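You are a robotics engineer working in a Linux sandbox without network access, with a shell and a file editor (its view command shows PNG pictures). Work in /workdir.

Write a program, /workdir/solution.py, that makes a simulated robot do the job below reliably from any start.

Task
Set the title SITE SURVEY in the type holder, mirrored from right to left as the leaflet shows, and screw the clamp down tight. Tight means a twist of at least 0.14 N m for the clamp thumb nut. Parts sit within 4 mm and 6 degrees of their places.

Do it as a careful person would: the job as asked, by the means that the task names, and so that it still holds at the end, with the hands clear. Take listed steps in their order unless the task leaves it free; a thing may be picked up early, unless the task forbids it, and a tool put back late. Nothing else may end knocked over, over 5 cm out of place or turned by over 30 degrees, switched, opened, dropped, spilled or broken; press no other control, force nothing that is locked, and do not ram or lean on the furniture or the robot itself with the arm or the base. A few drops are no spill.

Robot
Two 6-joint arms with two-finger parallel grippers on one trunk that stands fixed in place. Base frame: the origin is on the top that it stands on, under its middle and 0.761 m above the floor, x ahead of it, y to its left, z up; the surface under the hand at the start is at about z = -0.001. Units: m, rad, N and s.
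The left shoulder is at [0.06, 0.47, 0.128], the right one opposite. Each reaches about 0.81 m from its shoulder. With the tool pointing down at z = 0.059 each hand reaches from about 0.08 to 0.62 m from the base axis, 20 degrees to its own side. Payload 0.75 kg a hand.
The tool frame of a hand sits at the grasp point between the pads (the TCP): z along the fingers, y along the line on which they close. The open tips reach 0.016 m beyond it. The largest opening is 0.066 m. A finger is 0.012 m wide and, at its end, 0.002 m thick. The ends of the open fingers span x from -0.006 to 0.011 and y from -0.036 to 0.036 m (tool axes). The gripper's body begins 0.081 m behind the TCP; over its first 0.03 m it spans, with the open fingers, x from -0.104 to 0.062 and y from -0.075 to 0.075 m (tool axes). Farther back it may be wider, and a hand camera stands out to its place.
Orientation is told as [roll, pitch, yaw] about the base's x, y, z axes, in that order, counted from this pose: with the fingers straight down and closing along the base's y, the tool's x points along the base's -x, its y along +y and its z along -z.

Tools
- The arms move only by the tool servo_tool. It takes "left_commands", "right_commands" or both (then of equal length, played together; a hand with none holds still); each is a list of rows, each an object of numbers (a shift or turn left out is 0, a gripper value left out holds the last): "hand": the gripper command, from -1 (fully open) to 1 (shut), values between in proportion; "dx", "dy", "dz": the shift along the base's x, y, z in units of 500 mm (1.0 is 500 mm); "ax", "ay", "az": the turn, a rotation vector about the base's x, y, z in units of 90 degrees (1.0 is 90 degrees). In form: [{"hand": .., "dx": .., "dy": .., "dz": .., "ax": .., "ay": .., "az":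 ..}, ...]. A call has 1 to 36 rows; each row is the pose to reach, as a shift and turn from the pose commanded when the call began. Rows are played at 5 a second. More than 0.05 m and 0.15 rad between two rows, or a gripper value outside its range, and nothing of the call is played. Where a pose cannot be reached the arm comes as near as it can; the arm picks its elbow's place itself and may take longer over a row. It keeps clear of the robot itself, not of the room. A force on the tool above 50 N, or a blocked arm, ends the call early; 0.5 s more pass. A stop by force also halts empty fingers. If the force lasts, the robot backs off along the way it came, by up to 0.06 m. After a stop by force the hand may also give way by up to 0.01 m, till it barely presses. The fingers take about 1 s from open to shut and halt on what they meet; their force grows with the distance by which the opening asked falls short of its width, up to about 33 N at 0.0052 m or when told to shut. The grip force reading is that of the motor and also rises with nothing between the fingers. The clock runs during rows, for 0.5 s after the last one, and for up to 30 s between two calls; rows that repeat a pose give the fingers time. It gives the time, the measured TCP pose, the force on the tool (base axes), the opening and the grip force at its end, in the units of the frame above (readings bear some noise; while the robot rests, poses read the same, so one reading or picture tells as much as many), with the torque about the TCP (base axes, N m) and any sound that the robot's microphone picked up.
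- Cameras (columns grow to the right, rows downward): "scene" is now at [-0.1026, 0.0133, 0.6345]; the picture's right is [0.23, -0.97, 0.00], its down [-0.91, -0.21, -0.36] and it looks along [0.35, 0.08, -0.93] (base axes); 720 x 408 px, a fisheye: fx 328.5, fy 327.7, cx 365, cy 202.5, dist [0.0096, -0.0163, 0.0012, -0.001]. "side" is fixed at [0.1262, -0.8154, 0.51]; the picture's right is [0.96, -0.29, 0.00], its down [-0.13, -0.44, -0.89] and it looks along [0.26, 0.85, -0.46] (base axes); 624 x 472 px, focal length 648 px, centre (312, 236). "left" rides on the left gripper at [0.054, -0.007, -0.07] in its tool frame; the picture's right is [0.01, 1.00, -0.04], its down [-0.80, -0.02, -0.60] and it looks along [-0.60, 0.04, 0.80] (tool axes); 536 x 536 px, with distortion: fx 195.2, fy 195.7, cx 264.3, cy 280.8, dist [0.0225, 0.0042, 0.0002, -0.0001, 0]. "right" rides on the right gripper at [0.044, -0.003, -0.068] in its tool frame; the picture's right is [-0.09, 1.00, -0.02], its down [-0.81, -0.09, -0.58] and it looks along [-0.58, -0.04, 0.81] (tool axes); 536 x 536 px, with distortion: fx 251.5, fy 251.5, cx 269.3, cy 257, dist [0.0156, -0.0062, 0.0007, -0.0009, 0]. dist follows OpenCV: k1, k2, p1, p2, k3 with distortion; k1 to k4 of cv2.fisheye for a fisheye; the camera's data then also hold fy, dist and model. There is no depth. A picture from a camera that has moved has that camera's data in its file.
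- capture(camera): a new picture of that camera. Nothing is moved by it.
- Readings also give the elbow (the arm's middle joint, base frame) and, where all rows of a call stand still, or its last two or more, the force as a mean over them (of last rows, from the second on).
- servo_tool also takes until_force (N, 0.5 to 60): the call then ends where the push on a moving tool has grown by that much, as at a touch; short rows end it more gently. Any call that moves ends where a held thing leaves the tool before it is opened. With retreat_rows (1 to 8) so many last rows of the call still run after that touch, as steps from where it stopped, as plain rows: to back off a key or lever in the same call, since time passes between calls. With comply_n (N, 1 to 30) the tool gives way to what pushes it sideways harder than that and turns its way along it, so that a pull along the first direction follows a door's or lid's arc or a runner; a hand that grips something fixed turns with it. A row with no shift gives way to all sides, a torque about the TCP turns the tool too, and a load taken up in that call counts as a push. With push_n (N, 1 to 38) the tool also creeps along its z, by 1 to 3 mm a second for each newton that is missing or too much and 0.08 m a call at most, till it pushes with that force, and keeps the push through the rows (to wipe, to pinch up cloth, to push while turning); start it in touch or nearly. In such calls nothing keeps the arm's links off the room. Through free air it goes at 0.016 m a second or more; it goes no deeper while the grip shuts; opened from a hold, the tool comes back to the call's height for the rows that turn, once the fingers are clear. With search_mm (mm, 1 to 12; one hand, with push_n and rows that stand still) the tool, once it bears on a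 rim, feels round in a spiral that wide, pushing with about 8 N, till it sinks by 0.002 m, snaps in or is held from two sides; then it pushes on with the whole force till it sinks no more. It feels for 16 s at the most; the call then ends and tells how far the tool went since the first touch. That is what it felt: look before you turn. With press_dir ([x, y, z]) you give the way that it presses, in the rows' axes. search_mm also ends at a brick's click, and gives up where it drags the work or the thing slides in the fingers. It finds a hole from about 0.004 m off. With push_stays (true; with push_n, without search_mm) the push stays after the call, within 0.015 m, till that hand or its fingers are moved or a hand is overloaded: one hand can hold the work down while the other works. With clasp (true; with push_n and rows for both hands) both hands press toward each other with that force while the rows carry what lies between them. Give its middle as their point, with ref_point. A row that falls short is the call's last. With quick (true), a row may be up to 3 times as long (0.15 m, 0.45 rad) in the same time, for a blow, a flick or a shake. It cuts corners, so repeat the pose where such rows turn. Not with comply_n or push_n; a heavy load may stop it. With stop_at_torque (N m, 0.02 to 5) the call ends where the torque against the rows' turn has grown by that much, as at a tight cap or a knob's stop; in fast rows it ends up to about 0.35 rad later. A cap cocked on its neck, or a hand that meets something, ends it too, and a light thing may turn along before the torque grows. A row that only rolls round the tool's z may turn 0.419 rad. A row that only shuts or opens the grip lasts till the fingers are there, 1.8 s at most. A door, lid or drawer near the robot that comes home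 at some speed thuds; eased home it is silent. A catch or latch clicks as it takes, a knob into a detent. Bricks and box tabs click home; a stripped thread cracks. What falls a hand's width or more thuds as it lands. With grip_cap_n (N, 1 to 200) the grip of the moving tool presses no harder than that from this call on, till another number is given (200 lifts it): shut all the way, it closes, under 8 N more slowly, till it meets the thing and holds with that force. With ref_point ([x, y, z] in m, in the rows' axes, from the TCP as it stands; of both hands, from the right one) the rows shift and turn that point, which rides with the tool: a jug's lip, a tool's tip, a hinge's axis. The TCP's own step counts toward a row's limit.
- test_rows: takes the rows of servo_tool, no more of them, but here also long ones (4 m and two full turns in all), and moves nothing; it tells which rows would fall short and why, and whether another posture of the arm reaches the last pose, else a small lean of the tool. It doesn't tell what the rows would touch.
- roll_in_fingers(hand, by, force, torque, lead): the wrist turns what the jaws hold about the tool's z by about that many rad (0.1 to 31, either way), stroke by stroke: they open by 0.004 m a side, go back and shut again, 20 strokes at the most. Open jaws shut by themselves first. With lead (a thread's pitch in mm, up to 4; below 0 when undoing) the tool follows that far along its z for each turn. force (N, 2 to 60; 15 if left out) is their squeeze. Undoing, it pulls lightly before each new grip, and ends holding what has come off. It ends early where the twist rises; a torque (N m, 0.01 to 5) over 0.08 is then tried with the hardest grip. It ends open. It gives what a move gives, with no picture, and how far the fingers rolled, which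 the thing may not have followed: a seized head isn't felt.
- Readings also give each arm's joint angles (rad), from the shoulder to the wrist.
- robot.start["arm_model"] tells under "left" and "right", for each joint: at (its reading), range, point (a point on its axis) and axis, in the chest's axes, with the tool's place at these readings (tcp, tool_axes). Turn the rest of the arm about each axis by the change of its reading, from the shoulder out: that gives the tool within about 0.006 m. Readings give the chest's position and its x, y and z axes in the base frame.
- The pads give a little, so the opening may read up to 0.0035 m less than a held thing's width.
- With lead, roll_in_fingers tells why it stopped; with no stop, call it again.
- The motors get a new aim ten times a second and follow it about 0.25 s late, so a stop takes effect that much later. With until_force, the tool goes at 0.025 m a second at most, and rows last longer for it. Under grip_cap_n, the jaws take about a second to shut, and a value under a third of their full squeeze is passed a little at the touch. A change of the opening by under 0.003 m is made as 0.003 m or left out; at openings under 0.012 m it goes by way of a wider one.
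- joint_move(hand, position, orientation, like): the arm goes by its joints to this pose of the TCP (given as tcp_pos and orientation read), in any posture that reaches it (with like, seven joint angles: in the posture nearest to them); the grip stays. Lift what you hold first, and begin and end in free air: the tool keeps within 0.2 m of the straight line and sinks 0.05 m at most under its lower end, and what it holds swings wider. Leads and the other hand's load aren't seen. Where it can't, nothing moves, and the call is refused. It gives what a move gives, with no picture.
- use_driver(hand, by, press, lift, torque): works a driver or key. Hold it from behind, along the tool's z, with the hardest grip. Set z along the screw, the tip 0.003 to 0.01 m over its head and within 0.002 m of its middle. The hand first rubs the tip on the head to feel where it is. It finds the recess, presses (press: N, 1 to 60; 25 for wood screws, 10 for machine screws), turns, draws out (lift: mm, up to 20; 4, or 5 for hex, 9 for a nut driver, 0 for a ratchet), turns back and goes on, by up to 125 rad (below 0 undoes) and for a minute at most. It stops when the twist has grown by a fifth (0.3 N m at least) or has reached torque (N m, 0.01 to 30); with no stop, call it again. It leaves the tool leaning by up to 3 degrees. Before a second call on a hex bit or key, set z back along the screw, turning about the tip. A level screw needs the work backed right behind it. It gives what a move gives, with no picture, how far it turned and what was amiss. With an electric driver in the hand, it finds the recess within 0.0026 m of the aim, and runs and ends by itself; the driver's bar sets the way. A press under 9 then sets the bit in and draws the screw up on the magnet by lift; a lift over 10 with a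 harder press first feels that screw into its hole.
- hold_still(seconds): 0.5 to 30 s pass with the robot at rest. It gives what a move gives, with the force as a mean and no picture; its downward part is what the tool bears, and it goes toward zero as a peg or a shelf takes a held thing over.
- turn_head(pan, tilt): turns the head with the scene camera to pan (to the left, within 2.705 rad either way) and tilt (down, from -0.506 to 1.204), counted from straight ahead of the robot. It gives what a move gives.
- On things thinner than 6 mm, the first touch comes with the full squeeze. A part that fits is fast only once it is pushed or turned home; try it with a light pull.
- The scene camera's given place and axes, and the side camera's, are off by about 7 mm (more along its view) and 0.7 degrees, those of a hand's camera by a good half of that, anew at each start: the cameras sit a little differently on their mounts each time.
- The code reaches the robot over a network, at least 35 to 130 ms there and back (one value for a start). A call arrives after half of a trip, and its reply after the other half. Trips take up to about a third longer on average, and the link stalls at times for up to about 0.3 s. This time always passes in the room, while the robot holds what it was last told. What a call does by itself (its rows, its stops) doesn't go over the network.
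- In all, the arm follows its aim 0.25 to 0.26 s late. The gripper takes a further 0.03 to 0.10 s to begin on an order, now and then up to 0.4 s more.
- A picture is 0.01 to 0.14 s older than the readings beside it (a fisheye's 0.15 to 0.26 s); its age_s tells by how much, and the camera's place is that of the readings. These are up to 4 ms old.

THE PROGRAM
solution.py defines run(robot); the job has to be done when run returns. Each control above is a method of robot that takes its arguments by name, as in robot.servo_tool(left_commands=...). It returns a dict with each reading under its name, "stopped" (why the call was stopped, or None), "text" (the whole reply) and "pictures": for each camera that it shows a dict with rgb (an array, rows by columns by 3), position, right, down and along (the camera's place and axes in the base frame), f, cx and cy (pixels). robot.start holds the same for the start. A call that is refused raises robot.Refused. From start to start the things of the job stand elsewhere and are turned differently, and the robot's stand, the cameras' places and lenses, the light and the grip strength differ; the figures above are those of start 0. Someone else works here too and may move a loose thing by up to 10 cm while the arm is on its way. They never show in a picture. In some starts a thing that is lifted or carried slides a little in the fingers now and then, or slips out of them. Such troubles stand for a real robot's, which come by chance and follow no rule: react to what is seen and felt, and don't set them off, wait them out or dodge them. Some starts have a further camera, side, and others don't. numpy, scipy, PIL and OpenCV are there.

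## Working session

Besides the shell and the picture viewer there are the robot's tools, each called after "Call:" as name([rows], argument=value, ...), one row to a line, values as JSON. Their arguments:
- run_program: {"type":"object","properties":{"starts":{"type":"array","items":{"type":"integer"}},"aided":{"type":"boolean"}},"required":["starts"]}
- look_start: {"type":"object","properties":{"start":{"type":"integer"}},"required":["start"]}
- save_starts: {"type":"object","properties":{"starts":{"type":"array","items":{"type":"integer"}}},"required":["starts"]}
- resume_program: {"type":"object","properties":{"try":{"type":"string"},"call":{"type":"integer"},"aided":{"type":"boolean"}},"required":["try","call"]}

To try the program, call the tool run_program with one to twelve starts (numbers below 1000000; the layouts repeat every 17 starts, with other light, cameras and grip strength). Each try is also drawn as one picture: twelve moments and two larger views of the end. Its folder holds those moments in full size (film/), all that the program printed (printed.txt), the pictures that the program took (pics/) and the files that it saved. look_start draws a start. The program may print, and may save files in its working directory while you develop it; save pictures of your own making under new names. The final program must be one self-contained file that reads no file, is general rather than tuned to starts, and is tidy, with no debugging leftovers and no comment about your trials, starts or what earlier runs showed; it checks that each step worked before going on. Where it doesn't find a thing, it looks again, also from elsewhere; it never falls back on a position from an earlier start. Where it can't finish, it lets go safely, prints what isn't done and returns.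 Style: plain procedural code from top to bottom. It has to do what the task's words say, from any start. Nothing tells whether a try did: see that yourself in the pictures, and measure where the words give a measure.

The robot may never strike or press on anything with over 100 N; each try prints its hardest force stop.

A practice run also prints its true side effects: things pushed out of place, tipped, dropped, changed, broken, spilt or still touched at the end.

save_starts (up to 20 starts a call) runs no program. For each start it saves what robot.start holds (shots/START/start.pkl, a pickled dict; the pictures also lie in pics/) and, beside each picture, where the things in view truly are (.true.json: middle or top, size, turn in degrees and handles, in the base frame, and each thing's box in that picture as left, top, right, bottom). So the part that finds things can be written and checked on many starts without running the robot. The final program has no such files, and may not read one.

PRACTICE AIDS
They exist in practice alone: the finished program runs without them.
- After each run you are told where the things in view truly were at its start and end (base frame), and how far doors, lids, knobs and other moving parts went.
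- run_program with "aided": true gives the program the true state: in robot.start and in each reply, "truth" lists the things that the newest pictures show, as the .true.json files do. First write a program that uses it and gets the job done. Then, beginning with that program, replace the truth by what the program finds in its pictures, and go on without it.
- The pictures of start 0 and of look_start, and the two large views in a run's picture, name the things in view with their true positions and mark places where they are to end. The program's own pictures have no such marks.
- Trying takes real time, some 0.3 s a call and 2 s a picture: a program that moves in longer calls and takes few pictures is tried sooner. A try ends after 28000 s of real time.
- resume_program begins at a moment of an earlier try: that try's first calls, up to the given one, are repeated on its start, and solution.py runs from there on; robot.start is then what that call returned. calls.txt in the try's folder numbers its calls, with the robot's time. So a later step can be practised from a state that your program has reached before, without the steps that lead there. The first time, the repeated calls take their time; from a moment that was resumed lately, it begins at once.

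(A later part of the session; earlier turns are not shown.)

Call:
run_program(starts=[212,213,214,215,216,217,218,219])

```text
start 212: the program ran to its end; ended at 792 s after 583 calls; force stops 0; side effects: none; picture: runs/045_start212/film.png
truly, at the start (base frame, m): brass s letter middle [0.456, -0.245, 0.013], turned -40.0 degrees; brass i letter middle [0.206, -0.058, 0.013], turned 168.0 degrees; brass t letter middle [0.217, -0.025, 0.013], turned 78.0 degrees; brass e letter middle [0.263, 0.149, 0.013], turned -102.0 degrees; word spacer middle [0.168, 0.121, 0.005], turned 119.0 degrees; brass s letter middle [0.249, -0.221, 0.013], turned -57.0 degrees; brass u letter middle [0.383, 0.296, 0.013], turned 108.0 degrees; brass r letter middle [0.408, -0.285, 0.013], turned -78.0 degrees; brass v letter middle [0.203, 0.262, 0.013], turned -99.0 degrees; brass e letter middle [0.388, -0.354, 0.013], turned 90.0 degrees; brass y letter middle [0.336, -0.14, 0.013], turned -142.0 degrees; type clamp bar middle [0.257, -0.015, 0.011], turned -87.0 degrees; clamp thumb nut middle [0.212, -0.179, 0.011], turned 149.0 degrees; clamp thumb nut middle [0.335, -0.308, 0.011], turned 108.0 degrees; type holder middle [0.404, -0.014, 0.016], turned -88.0 degrees; type job board middle [0.358, -0.016, 0.002], turned -88.0 degrees
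truly, at the end (base frame, m): brass s letter middle [0.368, -0.026, 0.022], turned -88.0 degrees; brass i letter middle [0.369, -0.075, 0.022], turned 92.0 degrees; brass t letter middle [0.369, -0.063, 0.022], turned -88.0 degrees; brass e letter middle [0.366, 0.039, 0.022], turned -88.0 degrees; word spacer middle [0.368, -0.038, 0.02], turned -88.0 degrees; brass s letter middle [0.37, -0.087, 0.022], turned 92.0 degrees; brass u letter middle [0.367, -0.01, 0.022], turned -88.0 degrees; brass r letter middle [0.367, 0.006, 0.022], turned -88.0 degrees; brass v letter middle [0.366, 0.023, 0.022], turned -89.0 degrees; brass e letter middle [0.368, -0.049, 0.022], turned -88.0 degrees; brass y letter middle [0.366, 0.053, 0.022], turned -88.0 degrees; type clamp bar middle [0.343, -0.017, 0.015], turned -88.0 degrees; clamp thumb nut middle [0.341, -0.066, 0.028], turned -63.0 degrees; clamp thumb nut middle [0.339, 0.032, 0.028], turned 123.0 degrees; appendix page stack edge middle [0.314, 0.474, -0.002], turned to 0.0 degrees (shut 0.0, open 40.0); appendix page stack middle middle [0.32, 0.525, -0.002], turned to -0.0 degrees (shut 0.0, open 40.0)
truly, parts that move: appendix page stack edge turns from 0 (shut) to 40 (open) degrees: 0 at the start, 0 to 0 on the way, 0 at the end; appendix page stack middle turns from 0 (shut) to 40 (open) degrees: -0 at the start, -0 to -0 on the way, -0 at the end
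The title is set and both nuts are tight.

start 213: the program ran to its end; ended at 809 s after 581 calls; force stops 0; side effects: none; picture: runs/045_start213/film.png
truly, at the start (base frame, m): brass s letter middle [0.219, 0.067, 0.011], turned -34.0 degrees; brass i letter middle [0.439, 0.353, 0.011], turned -27.0 degrees; brass t letter middle [0.483, 0.315, 0.011], turned 149.0 degrees; brass e letter middle [0.379, 0.189, 0.011], turned 138.0 degrees; word spacer middle [0.248, 0.312, 0.009], turned -114.0 degrees; brass s letter middle [0.306, -0.12, 0.011], turned 179.0 degrees; brass u letter middle [0.23, 0.177, 0.011], turned 128.0 degrees; brass r letter middle [0.453, -0.273, 0.011], turned 147.0 degrees; brass v letter middle [0.228, -0.05, 0.011], turned 34.0 degrees; brass e letter middle [0.484, -0.196, 0.011], turned -174.0 degrees; brass y letter middle [0.315, 0.276, 0.011], turned 27.0 degrees; type clamp bar middle [0.278, 0.011, 0.009], turned 96.0 degrees; clamp thumb nut middle [0.389, 0.35, 0.009], turned -23.0 degrees; clamp thumb nut middle [0.325, -0.01, 0.009], turned -138.0 degrees; type holder middle [0.432, 0.04, 0.013], turned -85.0 degrees; type job board middle [0.384, 0.035, -0.001], turned -85.0 degrees
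truly, at the end (base frame, m): brass s letter middle [0.403, 0.015, 0.02], turned -85.0 degrees; brass i letter middle [0.408, -0.035, 0.02], turned 95.0 degrees; brass t letter middle [0.407, -0.023, 0.02], turned -85.0 degrees; brass e letter middle [0.405, -0.009, 0.02], turned -85.0 degrees; word spacer middle [0.404, 0.003, 0.018], turned 95.0 degrees; brass s letter middle [0.409, -0.047, 0.02], turned 95.0 degrees; brass u letter middle [0.402, 0.031, 0.02], turned -85.0 degrees; brass r letter middle [0.4, 0.047, 0.02], turned -85.0 degrees; brass v letter middle [0.399, 0.064, 0.02], turned -85.0 degrees; brass e letter middle [0.398, 0.08, 0.02], turned -85.0 degrees; brass y letter middle [0.397, 0.095, 0.02], turned -85.0 degrees; type clamp bar middle [0.377, 0.023, 0.013], turned -85.0 degrees; clamp thumb nut middle [0.37, 0.074, 0.027], turned 58.0 degrees; clamp thumb nut middle [0.378, -0.027, 0.027], turned -138.0 degrees; appendix page stack edge middle [0.342, 0.504, -0.005], turned to 0.0 degrees (shut 0.0, open 40.0); summary sheet middle [0.383, -0.523, -0.006], its own corners [[0.291, -0.673, -0.006], [0.506, -0.649, -0.006], [0.474, -0.372, -0.006], [0.26, -0.396, -0.006]], 100% lying open
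truly, parts that move: appendix page stack edge turns from 0 (shut) to 40 (open) degrees: 0 at the start, 0 to 0 on the way, 0 at the end; appendix page stack middle turns from 0 (shut) to 40 (open) degrees: -0 at the start, -0 to -0 on the way, -0 at the end
The title is set and both nuts are tight.

start 214: the program ran to its end; ended at 915 s after 671 calls; force stops 0; side effects: none; picture: runs/045_start214/film.png
truly, at the start (base frame, m): brass s letter middle [0.435, -0.09, 0.01], turned 118.0 degrees; brass i letter middle [0.198, 0.066, 0.004], turned -71.0 degrees; brass t letter middle [0.309, 0.364, 0.01], turned 65.0 degrees; brass e letter middle [0.28, -0.031, 0.01], turned 84.0 degrees; word spacer middle [0.253, 0.401, 0.008], turned 70.0 degrees; brass s letter middle [0.508, -0.188, 0.01], turned 42.0 degrees; brass u letter middle [0.292, 0.236, 0.01], turned 154.0 degrees; brass r letter middle [0.205, -0.122, 0.004], turned 66.0 degrees; brass v letter middle [0.444, 0.226, 0.01], turned 119.0 degrees; brass e letter middle [0.477, -0.019, 0.01], turned 91.0 degrees; brass y letter middle [0.338, 0.313, 0.01], turned 137.0 degrees; type clamp bar middle [0.281, 0.1, 0.008], turned 80.0 degrees; clamp thumb nut middle [0.241, 0.11, 0.008], turned -160.0 degrees; clamp thumb nut middle [0.514, -0.048, 0.008], turned 126.0 degrees; brass l letter middle [0.349, -0.174, 0.01], turned -89.0 degrees; brass a letter middle [0.481, -0.065, 0.01], turned -89.0 degrees
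truly, at the end (base frame, m): brass s letter middle [0.397, 0.082, 0.02], turned -89.0 degrees; brass i letter middle [0.397, 0.032, 0.02], turned 91.0 degrees; brass t letter middle [0.397, 0.044, 0.02], turned -89.0 degrees; brass e letter middle [0.397, 0.058, 0.02], turned -89.0 degrees; word spacer middle [0.397, 0.07, 0.018], turned 91.0 degrees; brass s letter middle [0.397, 0.021, 0.02], turned 91.0 degrees; brass u letter middle [0.396, 0.098, 0.02], turned -89.0 degrees; brass r letter middle [0.396, 0.114, 0.02], turned -89.0 degrees; brass v letter middle [0.396, 0.13, 0.02], turned -89.0 degrees; brass e letter middle [0.396, 0.146, 0.02], turned -89.0 degrees; brass y letter middle [0.395, 0.161, 0.02], turned -89.0 degrees; type clamp bar middle [0.371, 0.092, 0.012], turned -89.0 degrees; clamp thumb nut middle [0.367, 0.142, 0.026], turned -138.0 degrees; clamp thumb nut middle [0.369, 0.042, 0.026], turned -144.0 degrees; cover letter middle [0.344, -0.465, -0.006], its own corners [[0.239, -0.607, -0.006], [0.454, -0.603, -0.006], [0.449, -0.324, -0.006], [0.233, -0.328, -0.007]], 100% lying open; summary sheet middle [0.343, -0.465, -0.007], its own corners [[0.24, -0.608, -0.007], [0.456, -0.6, -0.006], [0.445, -0.321, -0.007], [0.23, -0.329, -0.007]], 100% lying open
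truly, parts that move: appendix page stack edge turns from 0 (shut) to 40 (open) degrees: 0 at the start, 0 to 0 on the way, 0 at the end; appendix page stack middle turns from 0 (shut) to 40 (open) degrees: -0 at the start, -0 to -0 on the way, -0 at the end
Looking again, because the part 'S' is no longer where it was
The title is set and both nuts are tight.

start 215: the program ran to its end; ended at 1109 s after 890 calls; force stops 0; side effects: none; picture: runs/045_start215/film.png
truly, at the start (base frame, m): brass s letter middle [0.193, 0.141, 0.013], turned -78.0 degrees; brass i letter middle [0.443, 0.196, 0.013], turned 76.0 degrees; brass t letter middle [0.248, 0.202, 0.013], turned -167.0 degrees; brass e letter middle [0.452, -0.218, 0.013], turned 157.0 degrees; word spacer middle [0.428, 0.281, 0.011], turned 29.0 degrees; brass s letter middle [0.456, -0.278, 0.013], turned -79.0 degrees; brass u letter middle [0.337, 0.217, 0.013], turned -36.0 degrees; brass r letter middle [0.319, -0.127, 0.013], turned -23.0 degrees; brass v letter middle [0.205, 0.102, 0.013], turned -150.0 degrees; brass e letter middle [0.217, -0.094, 0.013], turned -83.0 degrees; brass y letter middle [0.336, 0.312, 0.013], turned -11.0 degrees; type clamp bar middle [0.244, 0.026, 0.011], turned 71.0 degrees; clamp thumb nut middle [0.271, 0.342, 0.011], turned -101.0 degrees; clamp thumb nut middle [0.191, -0.164, 0.011], turned -180.0 degrees; type holder middle [0.396, 0.014, 0.016], turned -91.0 degrees; type job board middle [0.349, 0.015, 0.002], turned -91.0 degrees
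truly, at the end (base frame, m): brass s letter middle [0.356, 0.002, 0.022], turned 89.0 degrees; brass i letter middle [0.355, -0.05, 0.022], turned 89.0 degrees; brass t letter middle [0.355, -0.036, 0.022], turned -91.0 degrees; brass e letter middle [0.357, 0.065, 0.022], turned -91.0 degrees; word spacer middle [0.355, -0.01, 0.02], turned 89.0 degrees; brass s letter middle [0.355, -0.061, 0.022], turned 89.0 degrees; brass u letter middle [0.356, 0.017, 0.022], turned -91.0 degrees; brass r letter middle [0.356, 0.033, 0.022], turned -91.0 degrees; brass v letter middle [0.356, 0.05, 0.022], turned -91.0 degrees; brass e letter middle [0.355, -0.022, 0.022], turned -91.0 degrees; brass y letter middle [0.357, 0.08, 0.022], turned -91.0 degrees; type clamp bar middle [0.331, 0.01, 0.015], turned -91.0 degrees; clamp thumb nut middle [0.329, 0.06, 0.028], turned -156.0 degrees; clamp thumb nut middle [0.327, -0.039, 0.028], turned -116.0 degrees; cover letter middle [0.287, -0.54, -0.003], its own corners [[0.177, -0.678, -0.003], [0.393, -0.681, -0.003], [0.397, -0.402, -0.003], [0.181, -0.399, -0.004]], 100% lying open; summary sheet middle [0.286, -0.539, -0.004], its own corners [[0.178, -0.679, -0.004], [0.394, -0.678, -0.003], [0.394, -0.399, -0.004], [0.178, -0.4, -0.004]], 100% lying open
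truly, parts that move: appendix page stack edge turns from 0 (shut) to 40 (open) degrees: 0 at the start, 0 to 0 on the way, 0 at the end; appendix page stack middle turns from 0 (shut) to 40 (open) degrees: -0 at the start, -0 to -0 on the way, -0 at the end
Looking again, because the left arm was stopped: stopped in row 13 (left hand): the held thing left the tool; the commanded pose is now the measured one
Looking again, because the left arm was stopped: stopped in row 11 (left hand): the held thing left the tool; the commanded pose is now the measured one
The title is set and both nuts are tight.

start 216: the program ran to its end; ended at 760 s after 564 calls; force stops 0; side effects: none; picture: runs/045_start216/film.png
truly, at the start (base frame, m): brass s letter middle [0.165, 0.0, 0.007], turned 173.0 degrees; brass i letter middle [0.227, -0.172, 0.013], turned 108.0 degrees; brass t letter middle [0.372, 0.214, 0.013], turned -129.0 degrees; brass e letter middle [0.235, -0.356, 0.013], turned -34.0 degrees; word spacer middle [0.183, 0.126, 0.01], turned 28.0 degrees; brass s letter middle [0.422, -0.175, 0.013], turned 81.0 degrees; brass u letter middle [0.429, 0.066, 0.013], turned 144.0 degrees; brass r letter middle [0.369, -0.327, 0.013], turned 11.0 degrees; brass v letter middle [0.351, 0.054, 0.013], turned -24.0 degrees; brass e letter middle [0.255, -0.301, 0.013], turned -17.0 degrees; brass y letter middle [0.34, 0.254, 0.013], turned 46.0 degrees; type clamp bar middle [0.24, -0.066, 0.011], turned 89.0 degrees; clamp thumb nut middle [0.225, 0.235, 0.011], turned 105.0 degrees; clamp thumb nut middle [0.185, 0.04, 0.011], turned -58.0 degrees; brass a letter middle [0.439, -0.234, 0.013], turned -91.0 degrees; brass l letter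 middle [0.298, -0.341, 0.013], turned -91.0 degrees
truly, at the end (base frame, m): brass s letter middle [0.357, -0.077, 0.023], turned -92.0 degrees; brass i letter middle [0.356, -0.13, 0.023], turned -91.0 degrees; brass t letter middle [0.356, -0.116, 0.023], turned -92.0 degrees; brass e letter middle [0.359, -0.011, 0.023], turned -92.0 degrees; word spacer middle [0.356, -0.089, 0.02], turned 88.0 degrees; brass s letter middle [0.355, -0.142, 0.023], turned -91.0 degrees; brass u letter middle [0.357, -0.061, 0.023], turned -92.0 degrees; brass r letter middle [0.358, -0.044, 0.023], turned -92.0 degrees; brass v letter middle [0.358, -0.027, 0.023], turned -92.0 degrees; brass e letter middle [0.356, -0.102, 0.023], turned -92.0 degrees; brass y letter middle [0.359, 0.005, 0.023], turned -92.0 degrees; type clamp bar middle [0.331, -0.067, 0.015], turned -92.0 degrees; clamp thumb nut middle [0.329, -0.015, 0.029], turned -50.0 degrees; clamp thumb nut middle [0.327, -0.118, 0.029], turned -2.0 degrees; brass l letter middle [0.297, -0.34, 0.013], turned -91.0 degrees; appendix page stack middle middle [0.353, 0.461, -0.004], turned to -0.0 degrees (shut 0.0, open 40.0)
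truly, parts that move: appendix page stack middle turns from 0 (shut) to 40 (open) degrees: -0 at the start, -0 to -0 on the way, -0 at the end; appendix page stack edge turns from 0 (shut) to 40 (open) degrees: 0 at the start, 0 to 0 on the way, 0 at the end
The title is set and both nuts are tight.

start 217: the program ran to its end; ended at 977 s after 678 calls; force stops 0; side effects: none; picture: runs/045_start217/film.png
truly, at the start (base frame, m): brass s letter middle [0.281, -0.222, 0.017], turned 106.0 degrees; brass i letter middle [0.173, 0.246, 0.004], turned 20.0 degrees; brass t letter middle [0.212, 0.078, 0.017], turned -73.0 degrees; brass e letter middle [0.282, -0.151, 0.017], turned 124.0 degrees; word spacer middle [0.456, 0.251, 0.015], turned -160.0 degrees; brass s letter middle [0.454, -0.242, 0.017], turned 14.0 degrees; brass u letter middle [0.361, 0.339, 0.017], turned 157.0 degrees; brass r letter middle [0.265, -0.101, 0.017], turned -129.0 degrees; brass v letter middle [0.382, -0.104, 0.017], turned -4.0 degrees; brass e letter middle [0.322, -0.272, 0.017], turned -33.0 degrees; brass y letter middle [0.345, 0.236, 0.017], turned 119.0 degrees; type clamp bar middle [0.266, 0.027, 0.016], turned 96.0 degrees; clamp thumb nut middle [0.262, 0.144, 0.016], turned -80.0 degrees; clamp thumb nut middle [0.184, -0.125, 0.01], turned 171.0 degrees; type holder middle [0.415, 0.045, 0.02], turned -89.0 degrees; type job board middle [0.367, 0.044, 0.006], turned -89.0 degrees
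truly, at the end (base frame, m): brass s letter middle [0.378, -0.03, 0.027], turned -89.0 degrees; brass i letter middle [0.378, -0.018, 0.027], turned 91.0 degrees; brass t letter middle [0.378, -0.006, 0.027], turned -89.0 degrees; brass e letter middle [0.376, 0.098, 0.027], turned -89.0 degrees; word spacer middle [0.377, 0.021, 0.025], turned 91.0 degrees; brass s letter middle [0.377, 0.033, 0.027], turned 91.0 degrees; brass u letter middle [0.377, 0.049, 0.027], turned -89.0 degrees; brass r letter middle [0.376, 0.065, 0.027], turned -89.0 degrees; brass v letter middle [0.376, 0.082, 0.027], turned -89.0 degrees; brass e letter middle [0.378, 0.009, 0.027], turned -89.0 degrees; brass y letter middle [0.376, 0.113, 0.027], turned -89.0 degrees; type clamp bar middle [0.351, 0.043, 0.019], turned -89.0 degrees; clamp thumb nut middle [0.347, 0.094, 0.033], turned 55.0 degrees; clamp thumb nut middle [0.349, -0.008, 0.033], turned -171.0 degrees; cover letter middle [0.325, -0.513, 0.001], its own corners [[0.22, -0.655, 0.0], [0.436, -0.65, 0.001], [0.43, -0.372, 0.001], [0.214, -0.376, 0.0]], 100% lying open; summary sheet middle [0.324, -0.512, 0.0], its own corners [[0.222, -0.656, 0.0], [0.438, -0.647, 0.0], [0.427, -0.369, 0.0], [0.211, -0.377, 0.0]], 100% lying open
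truly, parts that move: appendix page stack edge turns from 0 (shut) to 40 (open) degrees: 0 at the start, 0 to 0 on the way, 0 at the end
Looking again, because the part 'nut' is no longer where it was
The title is set and both nuts are tight.

start 218: the program ran to its end; ended at 809 s after 637 calls; force stops 0; side effects: none; picture: runs/045_start218/film.png
truly, at the start (base frame, m): brass s letter middle [0.286, -0.07, 0.016], turned -130.0 degrees; brass i letter middle [0.268, 0.37, 0.016], turned -49.0 degrees; brass t letter middle [0.212, 0.184, 0.016], turned 167.0 degrees; brass e letter middle [0.438, -0.133, 0.016], turned 149.0 degrees; word spacer middle [0.31, 0.231, 0.014], turned 19.0 degrees; brass s letter middle [0.422, -0.229, 0.016], turned 39.0 degrees; brass u letter middle [0.448, 0.216, 0.016], turned 9.0 degrees; brass r letter middle [0.173, 0.039, 0.011], turned 25.0 degrees; brass v letter middle [0.347, -0.065, 0.016], turned -56.0 degrees; brass e letter middle [0.41, -0.119, 0.016], turned 18.0 degrees; brass y letter middle [0.217, 0.043, 0.016], turned 31.0 degrees; type clamp bar middle [0.261, 0.072, 0.015], turned -98.0 degrees; clamp thumb nut middle [0.295, 0.183, 0.015], turned -84.0 degrees; clamp thumb nut middle [0.243, -0.171, 0.015], turned -56.0 degrees; type holder middle [0.408, 0.058, 0.019], turned -91.0 degrees; type job board middle [0.361, 0.059, 0.005], turned -91.0 degrees
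truly, at the end (base frame, m): brass s letter middle [0.372, 0.048, 0.026], turned -91.0 degrees; brass i letter middle [0.371, -0.002, 0.026], turned 89.0 degrees; brass t letter middle [0.371, 0.01, 0.026], turned -91.0 degrees; brass e letter middle [0.371, 0.024, 0.026], turned -91.0 degrees; word spacer middle [0.371, 0.036, 0.024], turned -91.0 degrees; brass s letter middle [0.371, -0.013, 0.026], turned 89.0 degrees; brass u letter middle [0.372, 0.063, 0.026], turned -91.0 degrees; brass r letter middle [0.372, 0.079, 0.026], turned -91.0 degrees; brass v letter middle [0.373, 0.095, 0.026], turned -91.0 degrees; brass e letter middle [0.373, 0.112, 0.026], turned -91.0 degrees; brass y letter middle [0.373, 0.127, 0.026], turned -91.0 degrees; type clamp bar middle [0.347, 0.059, 0.019], turned -91.0 degrees; clamp thumb nut middle [0.345, 0.108, 0.032], turned 25.0 degrees; clamp thumb nut middle [0.343, 0.009, 0.032], turned -69.0 degrees; cover letter middle [0.301, -0.497, 0.0], its own corners [[0.192, -0.635, 0.0], [0.408, -0.637, 0.0], [0.411, -0.359, 0.001], [0.195, -0.356, 0.0]], 100% lying open; summary sheet middle [0.3, -0.496, 0.0], its own corners [[0.193, -0.636, 0.0], [0.409, -0.635, 0.0], [0.407, -0.356, 0.0], [0.191, -0.357, 0.0]], 100% lying open
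truly, parts that move: appendix page stack edge turns from 0 (shut) to 40 (open) degrees: 0 at the start, 0 to 0 on the way, 0 at the end; appendix page stack middle turns from 0 (shut) to 40 (open) degrees: -0 at the start, -0 to -0 on the way, -0 at the end
The title is set and both nuts are tight.

start 219: the program ran to its end; ended at 1395 s after 961 calls; force stops 0; side effects: none; picture: runs/045_start219/film.png
truly, at the start (base frame, m): brass s letter middle [0.318, -0.273, 0.015], turned -117.0 degrees; brass i letter middle [0.162, 0.092, 0.01], turned -155.0 degrees; brass t letter middle [0.2, 0.288, 0.015], turned 152.0 degrees; brass e letter middle [0.211, -0.01, 0.015], turned 109.0 degrees; word spacer middle [0.236, 0.173, 0.013], turned 144.0 degrees; brass s letter middle [0.249, -0.241, 0.015], turned -75.0 degrees; brass u letter middle [0.263, 0.365, 0.015], turned 85.0 degrees; brass r letter middle [0.294, -0.195, 0.015], turned 41.0 degrees; brass v letter middle [0.151, 0.178, 0.01], turned -144.0 degrees; brass e letter middle [0.413, -0.208, 0.015], turned -36.0 degrees; brass y letter middle [0.42, 0.347, 0.015], turned -177.0 degrees; type clamp bar middle [0.253, 0.019, 0.014], turned 96.0 degrees; clamp thumb nut middle [0.232, 0.255, 0.014], turned -105.0 degrees; clamp thumb nut middle [0.355, -0.282, 0.014], turned -75.0 degrees; type holder middle [0.406, 0.036, 0.018], turned -84.0 degrees; type job board middle [0.358, 0.031, 0.004], turned -84.0 degrees
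truly, at the end (base frame, m): brass s letter middle [0.369, 0.021, 0.025], turned -85.0 degrees; brass i letter middle [0.374, -0.032, 0.025], turned -84.0 degrees; brass t letter middle [0.373, -0.018, 0.025], turned -85.0 degrees; brass e letter middle [0.362, 0.086, 0.025], turned -85.0 degrees; word spacer middle [0.37, 0.009, 0.023], turned -85.0 degrees; brass s letter middle [0.375, -0.044, 0.025], turned 96.0 degrees; brass u letter middle [0.367, 0.037, 0.025], turned -85.0 degrees; brass r letter middle [0.365, 0.053, 0.025], turned -85.0 degrees; brass v letter middle [0.364, 0.07, 0.025], turned -85.0 degrees; brass e letter middle [0.371, -0.003, 0.025], turned -85.0 degrees; brass y letter middle [0.361, 0.101, 0.025], turned -84.0 degrees; type clamp bar middle [0.342, 0.026, 0.018], turned -84.0 degrees; clamp thumb nut middle [0.334, 0.077, 0.031], turned -122.0 degrees; clamp thumb nut middle [0.344, -0.025, 0.031], turned 169.0 degrees; appendix page stack edge middle [0.393, 0.537, 0.0], turned to 0.0 degrees (shut 0.0, open 40.0); summary sheet middle [0.365, -0.527, -0.002], its own corners [[0.276, -0.679, -0.002], [0.49, -0.651, -0.001], [0.454, -0.375, -0.002], [0.24, -0.402, -0.002]], 100% lying open
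truly, parts that move: appendix page stack edge turns from 0 (shut) to 40 (open) degrees: 0 at the start, 0 to 0 on the way, 0 at the end; appendix page stack middle turns from 0 (shut) to 40 (open) degrees: -0 at the start, -0 to -0 on the way, -0 at the end
Looking again, because the left arm was stopped: stopped in row 6 (left hand): the held thing left the tool; the commanded pose is now the measured one
Looking again, because the left arm was stopped: stopped in row 11 (left hand): the held thing left the tool; the commanded pose is now the measured one
Looking again, because the part 'Y' is no longer where it was
Looking again, because the left arm was stopped: stopped in row 6 (left hand): the held thing left the tool; the commanded pose is now the measured one
The title is set and both nuts are tight.
```

```bash
cd /workdir && sed -n 960,1440p solution.py
```

```text
def upright_part(views, place):
    """The letter, nut or spacer that stands upright near this place, or None."""
    views = best_views(views, place, 3)
    if not views:
        return None
    kind, frame, likeness = max((read_face(view, place) for view in views[:2]), key=lambda found: found[2])
    frame, share = fit(views, edges_of(kind), frame)
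    if likeness > 0.84 and share > (0.62 if kind in ORDER or likeness < 0.92 else 0.4):
        return {'kind': kind, 'frame': frame}
    frame, share = spacer_fit(views, place, EZ)
    if share > 0.66 and share > spacer_fit(views, place, EX)[1] + 0.03:
        return {'kind': SPACER, 'frame': frame}
    return None


def random_rests(size, place, floors, count=40000):
    """Frames of a box that rests near this place on one of these floors, half of them flat on a face."""
    chance = np.random.default_rng(0)
    axes = Rotation.from_quat(chance.normal(size=(count, 4))).as_matrix()
    faces = chance.choice(Rotation.create_group('O').as_matrix(), count // 2)
    axes[::2] = Rotation.from_rotvec(np.outer(chance.uniform(0, np.pi, count // 2), EZ)).as_matrix() @ faces
    frames = np.tile(np.eye(4), (count, 1, 1))
    frames[:, :3, :3] = axes
    frames[:, :2, 3] = place[:2] + chance.normal(0, 5, (count, 2))
    frames[:, 2, 3] = chance.choice(floors, count) + np.abs(axes[:, 2]) @ size / 2
    return frames


def glyph_likeness(views, kind, frame):
    """How well the view that faces a letter best shows its raised glyph; None if no view faces it."""
    face = lattice([BODY / 2 - 1.5, WIDTHS[kind] / 2 - 1, 0], 0.5) + (TYPE_HEIGHT / 2 - RELIEF) * EZ
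    sights = [unit(apply(inverse(frame), view['camera'][:3, 3]) - face.mean(0)) for view in views]
    sight, view = max(zip(sights, views), key=lambda pair: pair[0][2])
    if sight[2] < 0.15:
        return None
    seen = sample(view['rgb'][..., 0], project(view, apply(frame, face + lattice([0, 0, 1], 0.5)[:, None])))
    passing = np.linspace(face, face + RELIEF * sight / sight[2], 6)
    shade = -np.tanh(glyph_distance(kind, passing[..., 0], passing[..., 1]).min(0))
    return np.max(np.mean(seen * (shade - shade.mean()), 1) / (shade.std() * np.hypot(seen.std(1), 12)))


def tumbled_part(views, place, kind, floors):
    """The best fit of this letter, spacer or nut in any attitude: its frame and a measure of trust."""
    relief = RELIEF * EZ * (kind in GLYPHS)
    size = SIZES[kind] - relief
    edges, hints = (tumbled_nut_edges(), knurl_edges()) if kind == NUT else (box_edges(-size / 2, size / 2), ())
    body, share = search(views, edges, random_rests(size, place, floors), FREELY, 12, hints)
    if kind == NUT:
        return pose(body[:3, 3], turn(np.arctan2(body[1, 2], body[0, 2]) * EZ) @ turn(tilt_of(body) * EY)), share
    if kind == SPACER:
        colour = np.mean([sample(view['rgb'], project(view, body[None, :3, 3]))[0] for view in views], 0)
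        return body @ pose(axes=turn(np.pi * EX * (body[2, 2] < 0.3 * body[0, 2]))), share * (brassiness(colour) < 0.3)
    frames = [body @ pose(axes=turn(quarters * np.pi / 2 * EY)) @ way @ pose(relief / 2)
              for quarters in range(4) for way in (np.eye(4), HALF_TURN)]
    likeness = [glyph_likeness(views, kind, frame) or 0.3 for frame in frames]
    return frames[np.argmax(likeness)], share + 0.3 * (max(likeness) - 0.3)


def seek_holder(views, expected):
    frames = frames_around(expected, lattice([4, 4, 0], 1), np.radians(np.arange(-2, 2.1, 1)))
    frame, share = search(best_views(views, expected[:3, 3], 4), edges_of(HOLDER), frames)
    if share < 0.45:
        raise Mishap('the type holder was not found')
    return frame


def darkest_strip(views, left_out):
    """The frame of the darkest strip of the bar's size that lies before the robot and beside this box."""
    points = level_grid(14)[20:, 60:-60]
    total, weights = 0, 0.02
    for view in views:
        dark = ~view['mat'] & (view['rgb'][..., 2] < np.median(view['rgb'][view['mat'], 2]))
        weight = sight_quality(view, points)
        total, weights = total + weight * sample(dark.astype(np.float32), project(view, points)), weights + weight
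    dark = total / weights * (distance_to(*left_out, points) > 0)
    around, yaws, matches = np.dstack(np.mgrid[-90:91:2, -90:91:2]), np.radians(np.arange(-90, 90, 5)), []
    for yaw in yaws:
        beyond = np.max(np.abs(around @ turn(yaw * EZ)[:2, :2]) - SIZES[BAR][:2] / 2, 2)
        matches.append(cv2.filter2D(dark, -1, 1.5 * (beyond < 0) - 0.5 * (beyond < 10), borderType=cv2.BORDER_CONSTANT))
    which, row, column = np.unravel_index(np.argmax(matches), np.shape(matches))
    return pose(points[row, column] - SIZES[BAR][2] / 2 * EZ, turn(yaws[which] * EZ))


def seek_bar(job, views):
    """The bar lies on the mat, perhaps with one end on a rest, or else anyhow on the holder.
    Gives it in a list, which is empty if it is not found."""
    for rough, roll in ((darkest_strip(views, (shifted(job['holder'], 50 * EX), (190, 220, 100))), 0),
                        (job['holder'] @ pose([STUD_X - BORE_X, 0, STUD_TOP + 3]), 0.15),
                        (darkest_strip(views, (shifted(job['holder'], 60 * EX), (160, 220, 100))), 0.25)):
        near = [view for end in apply(rough, bore_mouths(BAR)) for view in best_views(views, end, 3)]
        frames = np.vstack([frames_around(rough @ pose(axes=turn(angle * EY)), lattice([6, 6, 3], 1.5) * [1, 1, 2],
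                                          np.radians(np.arange(-6, 6.1, 1.5))) for angle in {-roll, 0, roll}])
        freedom = np.vstack([FREELY[[0, 1, 2, 5]], np.c_[np.zeros((2, 3)), rough[:3, :2].T * [[0.1], [roll]]]])
        fits = [search(near, edges_of(BAR), frames @ way, freedom) for way in (np.eye(4), HALF_TURN)]
        frame, share = max(fits, key=lambda found: found[1])
        if share > 0.6:
            return [{'kind': BAR, 'frame': frame}]
    return []


def distance_to(frame, size, points):
    """How far points lie outside a box; negative inside it."""
    beyond = np.abs(apply(inverse(frame), points)) - np.asarray(size) / 2
    return np.linalg.norm(np.maximum(beyond, 0), axis=-1) + np.minimum(beyond.max(-1), 0)


def brassiness(rgb):
    return np.log((rgb[..., :2].min(-1) + 10) / (rgb[..., 2] + 10))


def prominence(job, views, place):
    """How clearly a place differs from its surroundings on all sides, or has the shape of a missing grey part."""
    angles = np.linspace(0, 2 * np.pi, 24, endpoint=False)
    middles = place + np.vstack([np.zeros(3), 26 * np.c_[np.cos(angles), np.sin(angles), 0 * angles]])
    views, scores = among(job, best_views(views, place, 3)), [0]
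    for view in views:
        tones = np.log(sample(view['rgb'], project(view, middles[:, None] + lattice([4, 4, 0], 2))).mean(1) + 30)
        scores.append(np.percentile(np.linalg.norm(tones[1:] - tones[0], axis=1), 15))
    fits = [tumbled_part(views, place, kind, floors_near(job, place))
            for kind in missing(job, [SPACER, NUT, NUT]) if views]
    return np.median(scores) + sum(3 * max(trust - 0.55, 0) for frame, trust in fits if is_vacant(job, frame[:3, 3]))


def take_stock(job, views):
    """Lists the loose parts that stand upright. Gives the spots where something else may lie, first
    those that are prominent and were not there at the first look."""
    job['holder'] = seek_holder(among(job, views), job['holder'])
    job['parts'] = seek_bar(job, views) if BAR in ORDER[len(job['mounted']):] else []
    tones, standing_out = overview(views)
    for point in level_grid(12)[spots(job, standing_out)]:
        part = upright_part(views, point + ground_at(point) * EZ)
        if part and is_vacant(job, part['frame'][:3, 3]) and not over_holder(job, part['frame'][:3, 3]):
            job['parts'].append(part)
    others = spots(job, standing_out)
    strays = [point + ground_at(point) * EZ for point in level_grid(12)[others]]
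    prominences = [prominence(job, views, place) for place in strays]
    novelty = contrast_of(blur(tones - job.setdefault('first_tones', tones), 1.5))[others]
    job['unknown'] = [place for place, value in zip(strays, prominences) if value > 0.45]
    return [strays[i] for i in np.argsort(-(novelty + 0.3) * prominences)]


def over_holder(job, place):
    return distance_to(job['holder'], (np.ptp(PLATE_X) + 6, 2 * PLATE_END + 6, 200), place) < 0


def known_parts(job):
    """The loose parts and those that sit on the holder."""
    return job['parts'] + [{'kind': kind, 'frame': job['holder'] @ seat} for kind, seat in zip(ORDER, job['mounted'])]


def obstacles(job, part=None):
    """Boxes round all known things but this part."""
    boxes = SURROUNDINGS + [(job['holder'] @ pose(middle), size) for middle, size in HOLDER_BOXES]
    return boxes + [(other['frame'], SIZES[other['kind']]) for other in known_parts(job) if other is not part]


def floors_near(job, place):
    """The heights of the things on which a part may rest near this place."""
    tops = [frame[2, 3] + np.abs(frame[2, :3]) @ size / 2 for frame, size in obstacles(job)
            if distance_to(frame, size, np.r_[place[:2], frame[2, 3]]) < 15]
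    return np.unique(np.round([top for top in tops if top < 40]))


def unreadable(job, views):
    """The numbers of those letters in the row whose faces do not show: they are gone, or something lies on them."""
    frames = [(index, job['holder'] @ seat) for index, seat in enumerate(job['mounted']) if ORDER[index] in GLYPHS]
    return [index for index, frame in frames if all(
        glyph_likeness([view], ORDER[index], near) < 0.7
        for view in best_views(views, frame[:3, 3], 1) for near in frames_around(frame, lattice([1, 2, 0], 1)))]


def among(job, views, part=None):
    """The views, told of all that may hide this part."""
    return [dict(view, boxes=obstacles(job, part)) for view in views]


def is_vacant(job, place):
    """Whether a place lies outside all known things."""
    return all(distance_to(*box, place) > 2 for box in obstacles(job))


def is_near(place, others):
    return any(np.linalg.norm(place[:2] - other[:2]) < 10 for other in others)


def missing(job, wanted=ORDER):
    """The kinds of which fewer parts are known than are wanted."""
    known = [part['kind'] for part in known_parts(job)]
    return [kind for kind in dict.fromkeys(wanted) if known.count(kind) < wanted.count(kind)]


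# ---------------------------------------------------------------- choosing grips

TRAVEL_HEIGHT = 58.0
SLIGHT_LEANS = np.radians(np.arange(-16, 17, 4))
# Points on a shut finger.
FINGER_HULL = np.array([(x, y, TIP_Z - back) for back in (0, 3, 6, 10, 15, 22, 30, 40, 50, 60)
                        for x in np.linspace(TIP_X[0] - 0.36 * back, TIP_X[1] + 0.3 * back, 3 + back // 8)
                        for y in (0.085 * back, 0.5 + 0.5 * back)])
BODY_MARGIN = 7.0


def finger_hull(gap):
    """Points on the outside of the fingers."""
    return np.vstack([(FINGER_HULL + gap / 2 * EY) * [1, side, 1] for side in (-1, 1)])


def width_in(kind, grip):
    return SIZES[kind] @ grip[:3, 1] ** 2


def top_of(kind, frame):
    return apply(frame, upper_side(frame) * SIZES[kind] / 2)


def has_room(arm, kind, frame, grip, gaps, boxes, margin):
    """Whether a hand round a part keeps off the boxes at each of these gaps, and its camera sees past them."""
    scale, tool = arm['cal'][SCALE], frame @ grip
    fingers = np.vstack([finger_hull(gap * scale) for gap in gaps])
    hull = apply(tool, np.vstack([fingers, HAND_HULL]) / scale)
    margins = margin + BODY_MARGIN * (np.arange(len(hull)) >= len(fingers))
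    return (mast_distance(arm, tool) > 48
            and unhidden({'camera': tool @ mount_of(arm, arm['cal']), 'boxes': boxes}, top_of(kind, frame)[None])[0]
            and all((distance_to(*box, hull) > margins).all() for box in boxes))


def raised(arm, tool, height=TRAVEL_HEIGHT):
    """The tool pose, lifted till the fingertips are at this height."""
    return shifted(tool, max(height - apply(tool, TIP_Z / arm['cal'][SCALE] * EZ)[2], 0) * EZ)


def lean_of(tool):
    return np.pi - tilt_of(tool)


def strain(arm, tool):
    """How awkward it is to work at this pose; infinite where the arm can't, or where its grip has
    failed twice. A stretched arm is unsteady."""
    if lean_of(tool) > 0.88:
        return np.inf
    margin = min(joint_margin(arm, tool), joint_margin(arm, shifted(tool, 25 * EZ)))
    failures = sum(np.abs((tool - other) * [25, 25, 25, 1]).max() < 8 for other in arm['failed_grips'])
    if margin < 0.03 or failures > 1:
        return np.inf
    stretch = 0.12 / np.sin((joints_for(arm, tool)[2] - CRANK) / 2)
    return lean_of(tool) * (0.3 + lean_of(tool)) + stretch + 0.6 * max(0.25 - margin, 0) + 0.3 * failures


def grip_on(arm, closing, approach, point, across=np.mean(TIP_X)):
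    """The tool's pose in a part's frame when the fingertips meet at this point of the part."""
    axes = np.array([np.cross(closing, approach), closing, approach]).T
    return pose(point, axes) @ pose(np.array([-across, 0, -TIP_Z]) / arm['cal'][SCALE])


def best_move(job, part, options, frame=None, margin=1.5):
    """The easiest of the options (arm, grip, goal, extra cost) for which the hand has room; or None.
    With a frame, the part is thought to lie there."""
    frame = part['frame'] if frame is None else frame
    boxes, ranked = obstacles(job, part), []
    for arm, grip, goal, extra in options:
        cost = extra + strain(arm, frame @ grip)
        if cost < np.inf:
            ranked.append((cost + strain(arm, goal @ grip), arm, grip, goal))
    for cost, arm, grip, goal in sorted(ranked, key=lambda option: option[0]):
        width = width_in(part['kind'], grip)
        if cost < np.inf and has_room(arm, part['kind'], goal, grip, [width + 7], boxes, margin):
            for opening in width + np.array([16, 11, 4 + 2 * margin]):
                if has_room(arm, part['kind'], frame, grip, np.linspace(width, opening, 3), boxes, margin):
                    return {'part': part, 'arm': arm, 'grip': grip, 'goal': goal, 'width': width,
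                            'opening': opening, 'cost': cost}
    return None


def setting_options(job, kind, slot):
    """Grips across a piece's body that clear the holder's wall and the piece set before it."""
    _, width, height = SIZES[kind]
    options = []
    for goal in [slot, slot @ HALF_TURN] if kind in 'SI ' else [slot]:
        aside = max(6.8 - width / 2, 0) * goal[1, :3]
        for arm, closing, lean in itertools.product(job['arms'], (EX, -EX), SLIGHT_LEANS):
            point = aside + (WALL_TOP - FLOOR + 3 - height / 2 + 5 * abs(lean)) * EZ
            grip = grip_on(arm, closing, turn(lean * EX) @ -EZ, point)
            options.append((arm, grip, goal, 0.1 * (goal @ grip)[1, 0]))
    return options


def bar_options(job, goal):
    """Grips across the bar's middle; a shallow one serves where it has come to lie beside the type."""
    return [(arm, grip_on(arm, closing, turn(lean * EX) @ -EZ, height * EZ), goal, height)
            for arm, closing, lean, height in itertools.product(job['arms'], (EX, -EX), SLIGHT_LEANS, (0.5, 1.6))]


def nut_options(job, goal):
    """Grips from any side that end with the camera in front of the holder."""
    options = []
    for arm, yaw, lean in itertools.product(job['arms'], np.radians(np.arange(0, 360, 30)), SLIGHT_LEANS):
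        about = pose(axes=turn(yaw * EZ))
        options.append((arm, about @ grip_on(arm, EY, turn(lean * EY) @ -EZ, 3 * EZ), goal @ inverse(about), 0))
    return options


def shifting_options(job, kind, frame, goals):
    """Any grips that bring a part from this frame to one of the goals; one from face to foot comes last."""
    closings = [turn(yaw * EZ) @ EX for yaw in np.radians(np.arange(0, 360, 30 if kind == NUT else 90))] + [EZ, -EZ]
    middle = (kind == NUT) * (COLLAR_TOP + SIZES[NUT][2] / 2) / 2 * EZ
    options = []
    for closing, lean in itertools.product(closings, np.radians(np.arange(-180, 180, 5))):
        approach = turn(lean * closing) @ (EX if closing[2] else -EZ)
        if abs(frame[2, :3] @ closing) < 0.5 and frame[2, :3] @ approach < -0.64 and SIZES[kind] @ closing ** 2 < 40:
            for arm, goal in itertools.product(job['arms'], goals):
                slants = np.arccos(np.clip([-frame[2, :3] @ approach, -goal[2, :3] @ approach], -1, 1))
                if slants.max() < 0.88 and slants.sum() < np.arccos(min(goal[2, :3] @ frame[2, :3], 1)) + 0.7:
                    grip = grip_on(arm, closing, approach, middle + 2.3 * slants[0] * frame[2, :3])
                    options.append((arm, grip, goal, slants @ slants + abs(closing[2])))
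    return options


def free_spots(job, part):
    """Places on the mat with room for a part, those that both arms reach most easily first."""
    room = SIZES[part['kind']].max() / 2 + 18.5
    boxes = obstacles(job, part)[2:] + [(pose(place), (20, 20, 20)) for place in job['unknown']]
    places = lattice([140, 300, 0], 10)
    space = np.min([distance_to(frame, size, places + 10 * EZ) for frame, size in boxes], 0)
    shoulders = [base_to_mat(pose(shoulder_of(arm)), arm['cal'])[:2, 3] for arm in job['arms']]
    farther = np.max([np.linalg.norm(places[:, :2] - shoulder, axis=1) for shoulder in shoulders], 0)
    cost = np.maximum(farther * job['arms'][0]['cal'][SCALE], 540) - 2 * np.minimum(space, room + 15)
    chosen = []
    for index in np.argsort(cost):
        if space[index] > room and all(np.linalg.norm(places[index] - other) > 45 for other in chosen):
            chosen.append(places[index])
    return chosen


def resting_frames(kind, place, ups):
    """Frames of a part that rests at this place with one of these of its axes pointing up."""
    frames = []
    for up, yaw in itertools.product(ups, np.radians(np.arange(0, 360, 45))):
        aside = np.roll(up, 1)
        axes = turn(yaw * EZ) @ [aside, np.cross(up, aside), up]
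        frames.append(pose([place[0], place[1], SIZES[kind] @ np.abs(up) / 2], axes))
    return frames


def upper_side(frame):
    """That axis of a part which points most nearly up."""
    return max((EX, EY, EZ, -EX, -EY, -EZ), key=lambda axis: frame[2, :3] @ axis)


def freeing_move(job, part):
    """A move to a free spot for a part that is in the way or hemmed in, or None. If need be it is gripped
    nearer to its top or its sides, and with less room to spare."""
    kind, frame, up = part['kind'], part['frame'], upper_side(part['frame'])
    goals = [goal for place in free_spots(job, part)[:2] for goal in resting_frames(kind, place, [up])[::4]]
    rises = np.linspace(0, SIZES[kind] @ np.abs(up) / 2 - 3 - RELIEF * max(up[2], 0), 3)
    options = [(arm, shifted(grip, rise * frame[2, :3] + aside * grip[:3, 0]), goal, cost + (rise + abs(aside)) / 4)
               for arm, grip, goal, cost in shifting_options(job, kind, frame, goals)
               for rise in rises for aside in (0, -4, 4)]
    return best_move(job, part, options) or best_move(job, part, options, margin=0.3)


def staging_move(job, part, options):
    """A move to a free spot that brings a part nearer to being taken by one of the options: it is
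    turned face up by a quarter turn, or else laid where that can be done."""
    kind, up = part['kind'], upper_side(part['frame'])
    for place in free_spots(job, part)[:5]:
        if up[2] < 0:
            better = resting_frames(kind, place, (EX, EY, -EX, -EY))
        else:
            better = [goal for goal in resting_frames(kind, place, [EZ]) if best_move(job, part, options, goal)]
        move = best_move(job, part, shifting_options(job, kind, part['frame'], better))
        if not move:
            handier = [goal for goal in resting_frames(kind, place, [up])
                       if best_move(job, part, shifting_options(job, kind, goal, better), goal)]
            move = best_move(job, part, shifting_options(job, kind, part['frame'], handier))
        if move:
            return move
    return freeing_move(job, part)


# ---------------------------------------------------------------- looking around

def travel(arm, tool, gap=None, height=TRAVEL_HEIGHT):
    """Lifts the hand and brings it over a pose, once the other arm is out of the way."""
    park(arm['other'])
    arm['busy'] = True
    now = tool_pose(arm)
    way = [raised(arm, now, height)] * int(raised(arm, now, height)[2, 3] > now[2, 3] + 5)
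    go(arm, *way, raised(arm, tool, height), gap=gap)


def park(arm):
    if arm['busy']:
        go(arm, raised(arm, tool_pose(arm), 90), tool_pose(arm, arm['parked']), speed=45)
        arm['busy'] = False


def survey(arm, shift):
    """Pictures of this arm's half of the mat; they also calibrate the arm."""
    views = []
    for x, y in ((-50, 320), (80, 320), (115, 190), (75, 55), (10, 190), (-50, 60), (-160, 40), (-105, 180),
                 (-170, 190), (-160, 310)):
        travel(arm, pose(np.array([x, y * arm['side'], 150]) + shift, TOOL_DOWN), FULL_GAP)
        views.append(look(arm))
    anchor_grid(arm, views)
    if not sum(find_fingertips(arm, view) for view in views[:4]):
        raise Mishap('the %s camera does not show its fingertips' % arm['name'])
    for view in views:
        prepare(view, view['camera'] @ inverse(mount_of(arm, arm['cal'])))
    return views


def look_from(job, arm, place, yaw):
    """A close, slanting view of a place; at no yaw the camera is on the robot's side of it."""
    axes = turn(yaw * EZ) @ TOOL_DOWN
    travel(arm, pose(place + 25 * axes[:, 0], axes), FULL_GAP, 60 if over_holder(job, place) else 45)
    return look(arm)


def nearest_arm(job, place):
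    return max(job['arms'], key=lambda arm: joints_for(arm, pose(place, TOOL_DOWN))[2])


def inspect(job, place):
    """Looks at a place from all sides, and lists a missing part that lies there."""
    arm = nearest_arm(job, place)
    yaws = arm['side'] * (np.linspace(2.4, -2.4, 5) - joints_for(arm, pose(place, TOOL_DOWN))[5])
    views = among(job, [look_from(job, arm, place, yaw) for yaw in yaws])
    part, trust = upright_part(views, place), 0.0
    if part is None or len(floors_near(job, place)) > 2:
        fits = [(*tumbled_part(views, place, kind, floors_near(job, place)), kind)
                for kind in missing(job, ORDER + list(SPARE_LETTERS)) if kind != BAR]
        frame, trust, kind = max(fits, key=lambda found: found[1], default=(None, 0.0, None))
        part = {'kind': kind, 'frame': frame} if trust > 0.6 else None
    if part and is_vacant(job, part['frame'][:3, 3]):
        job['parts'].append(part)
    else:
        job['clutter'].append(place)


def look_around(job):
    """Finds the holder and the upright parts anew, each time from somewhat other places. Gives the
    places where others may lie: first where they were seen last, and those searched before at the end."""
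    shift = min(job['surveys'], 1) * turn(2.4 * job['surveys'] * EZ) @ [15, 0, -15]
    job['surveys'] += 1
    views, earlier = [], job['parts']
    for arm in sorted(job['arms'], key=lambda arm: not arm['busy']):
        views += survey(arm, shift)
    job['parts'] = []
    strays = [place for place in take_stock(job, views)
              if joints_for(nearest_arm(job, place), pose(place, TOOL_DOWN))[2] < JOINT_HIGH[2] - 0.05]
    lost = [np.r_[part['frame'][:2, 3], FLOOR + 10] for part in earlier if part['kind'] in missing(job)]
    searched = [place for place in job['clutter'] if not is_near(place, strays[:1])]
    strays.sort(key=lambda place: is_near(place, searched) - is_near(place, lost))
    covered = [apply(job['holder'], job['mounted'][index][:3, 3]) for index in unreadable(job, views)]
    return covered[:2] + strays[:1] + [place for place in lost if over_holder(job, place)] + strays[1:]


def refit_holder(job, views):
    """The holder has a little play between its stops."""
    frame, share = fit(among(job, views), edges_of(HOLDER), job['holder'], LEVEL / [5, 5, 1, 1, 1, 30], (2, 1, 0.6))
    if share > 0.4:
        job['holder'] = frame


# ---------------------------------------------------------------- handling

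GRIP_FORCE, FULL_FORCE = 20, 200


def relocate(job, arm, part, reach, ways=(np.eye(4),)):
    """Looks at a part from close by and corrects its frame; it may lie any of these ways round."""
    views, shifts = among(job, [look(arm)], part), lattice([reach, reach, 0], 1)
    fits = [search(views, part_edges(part), frames_around(part['frame'] @ way, shifts, (0, -0.08, 0.08)), LEVEL, 2)
            for way in ways]
    frame, share = max(fits, key=lambda found: found[1])
    if share < (0.3 if over_holder(job, frame[:3, 3]) or tilt_of(frame) > 0.5 else 0.5):
        raise Mishap('the part %r is no longer where it was' % part['kind'])
    if share > 0.5:
        part['frame'] = frame
```

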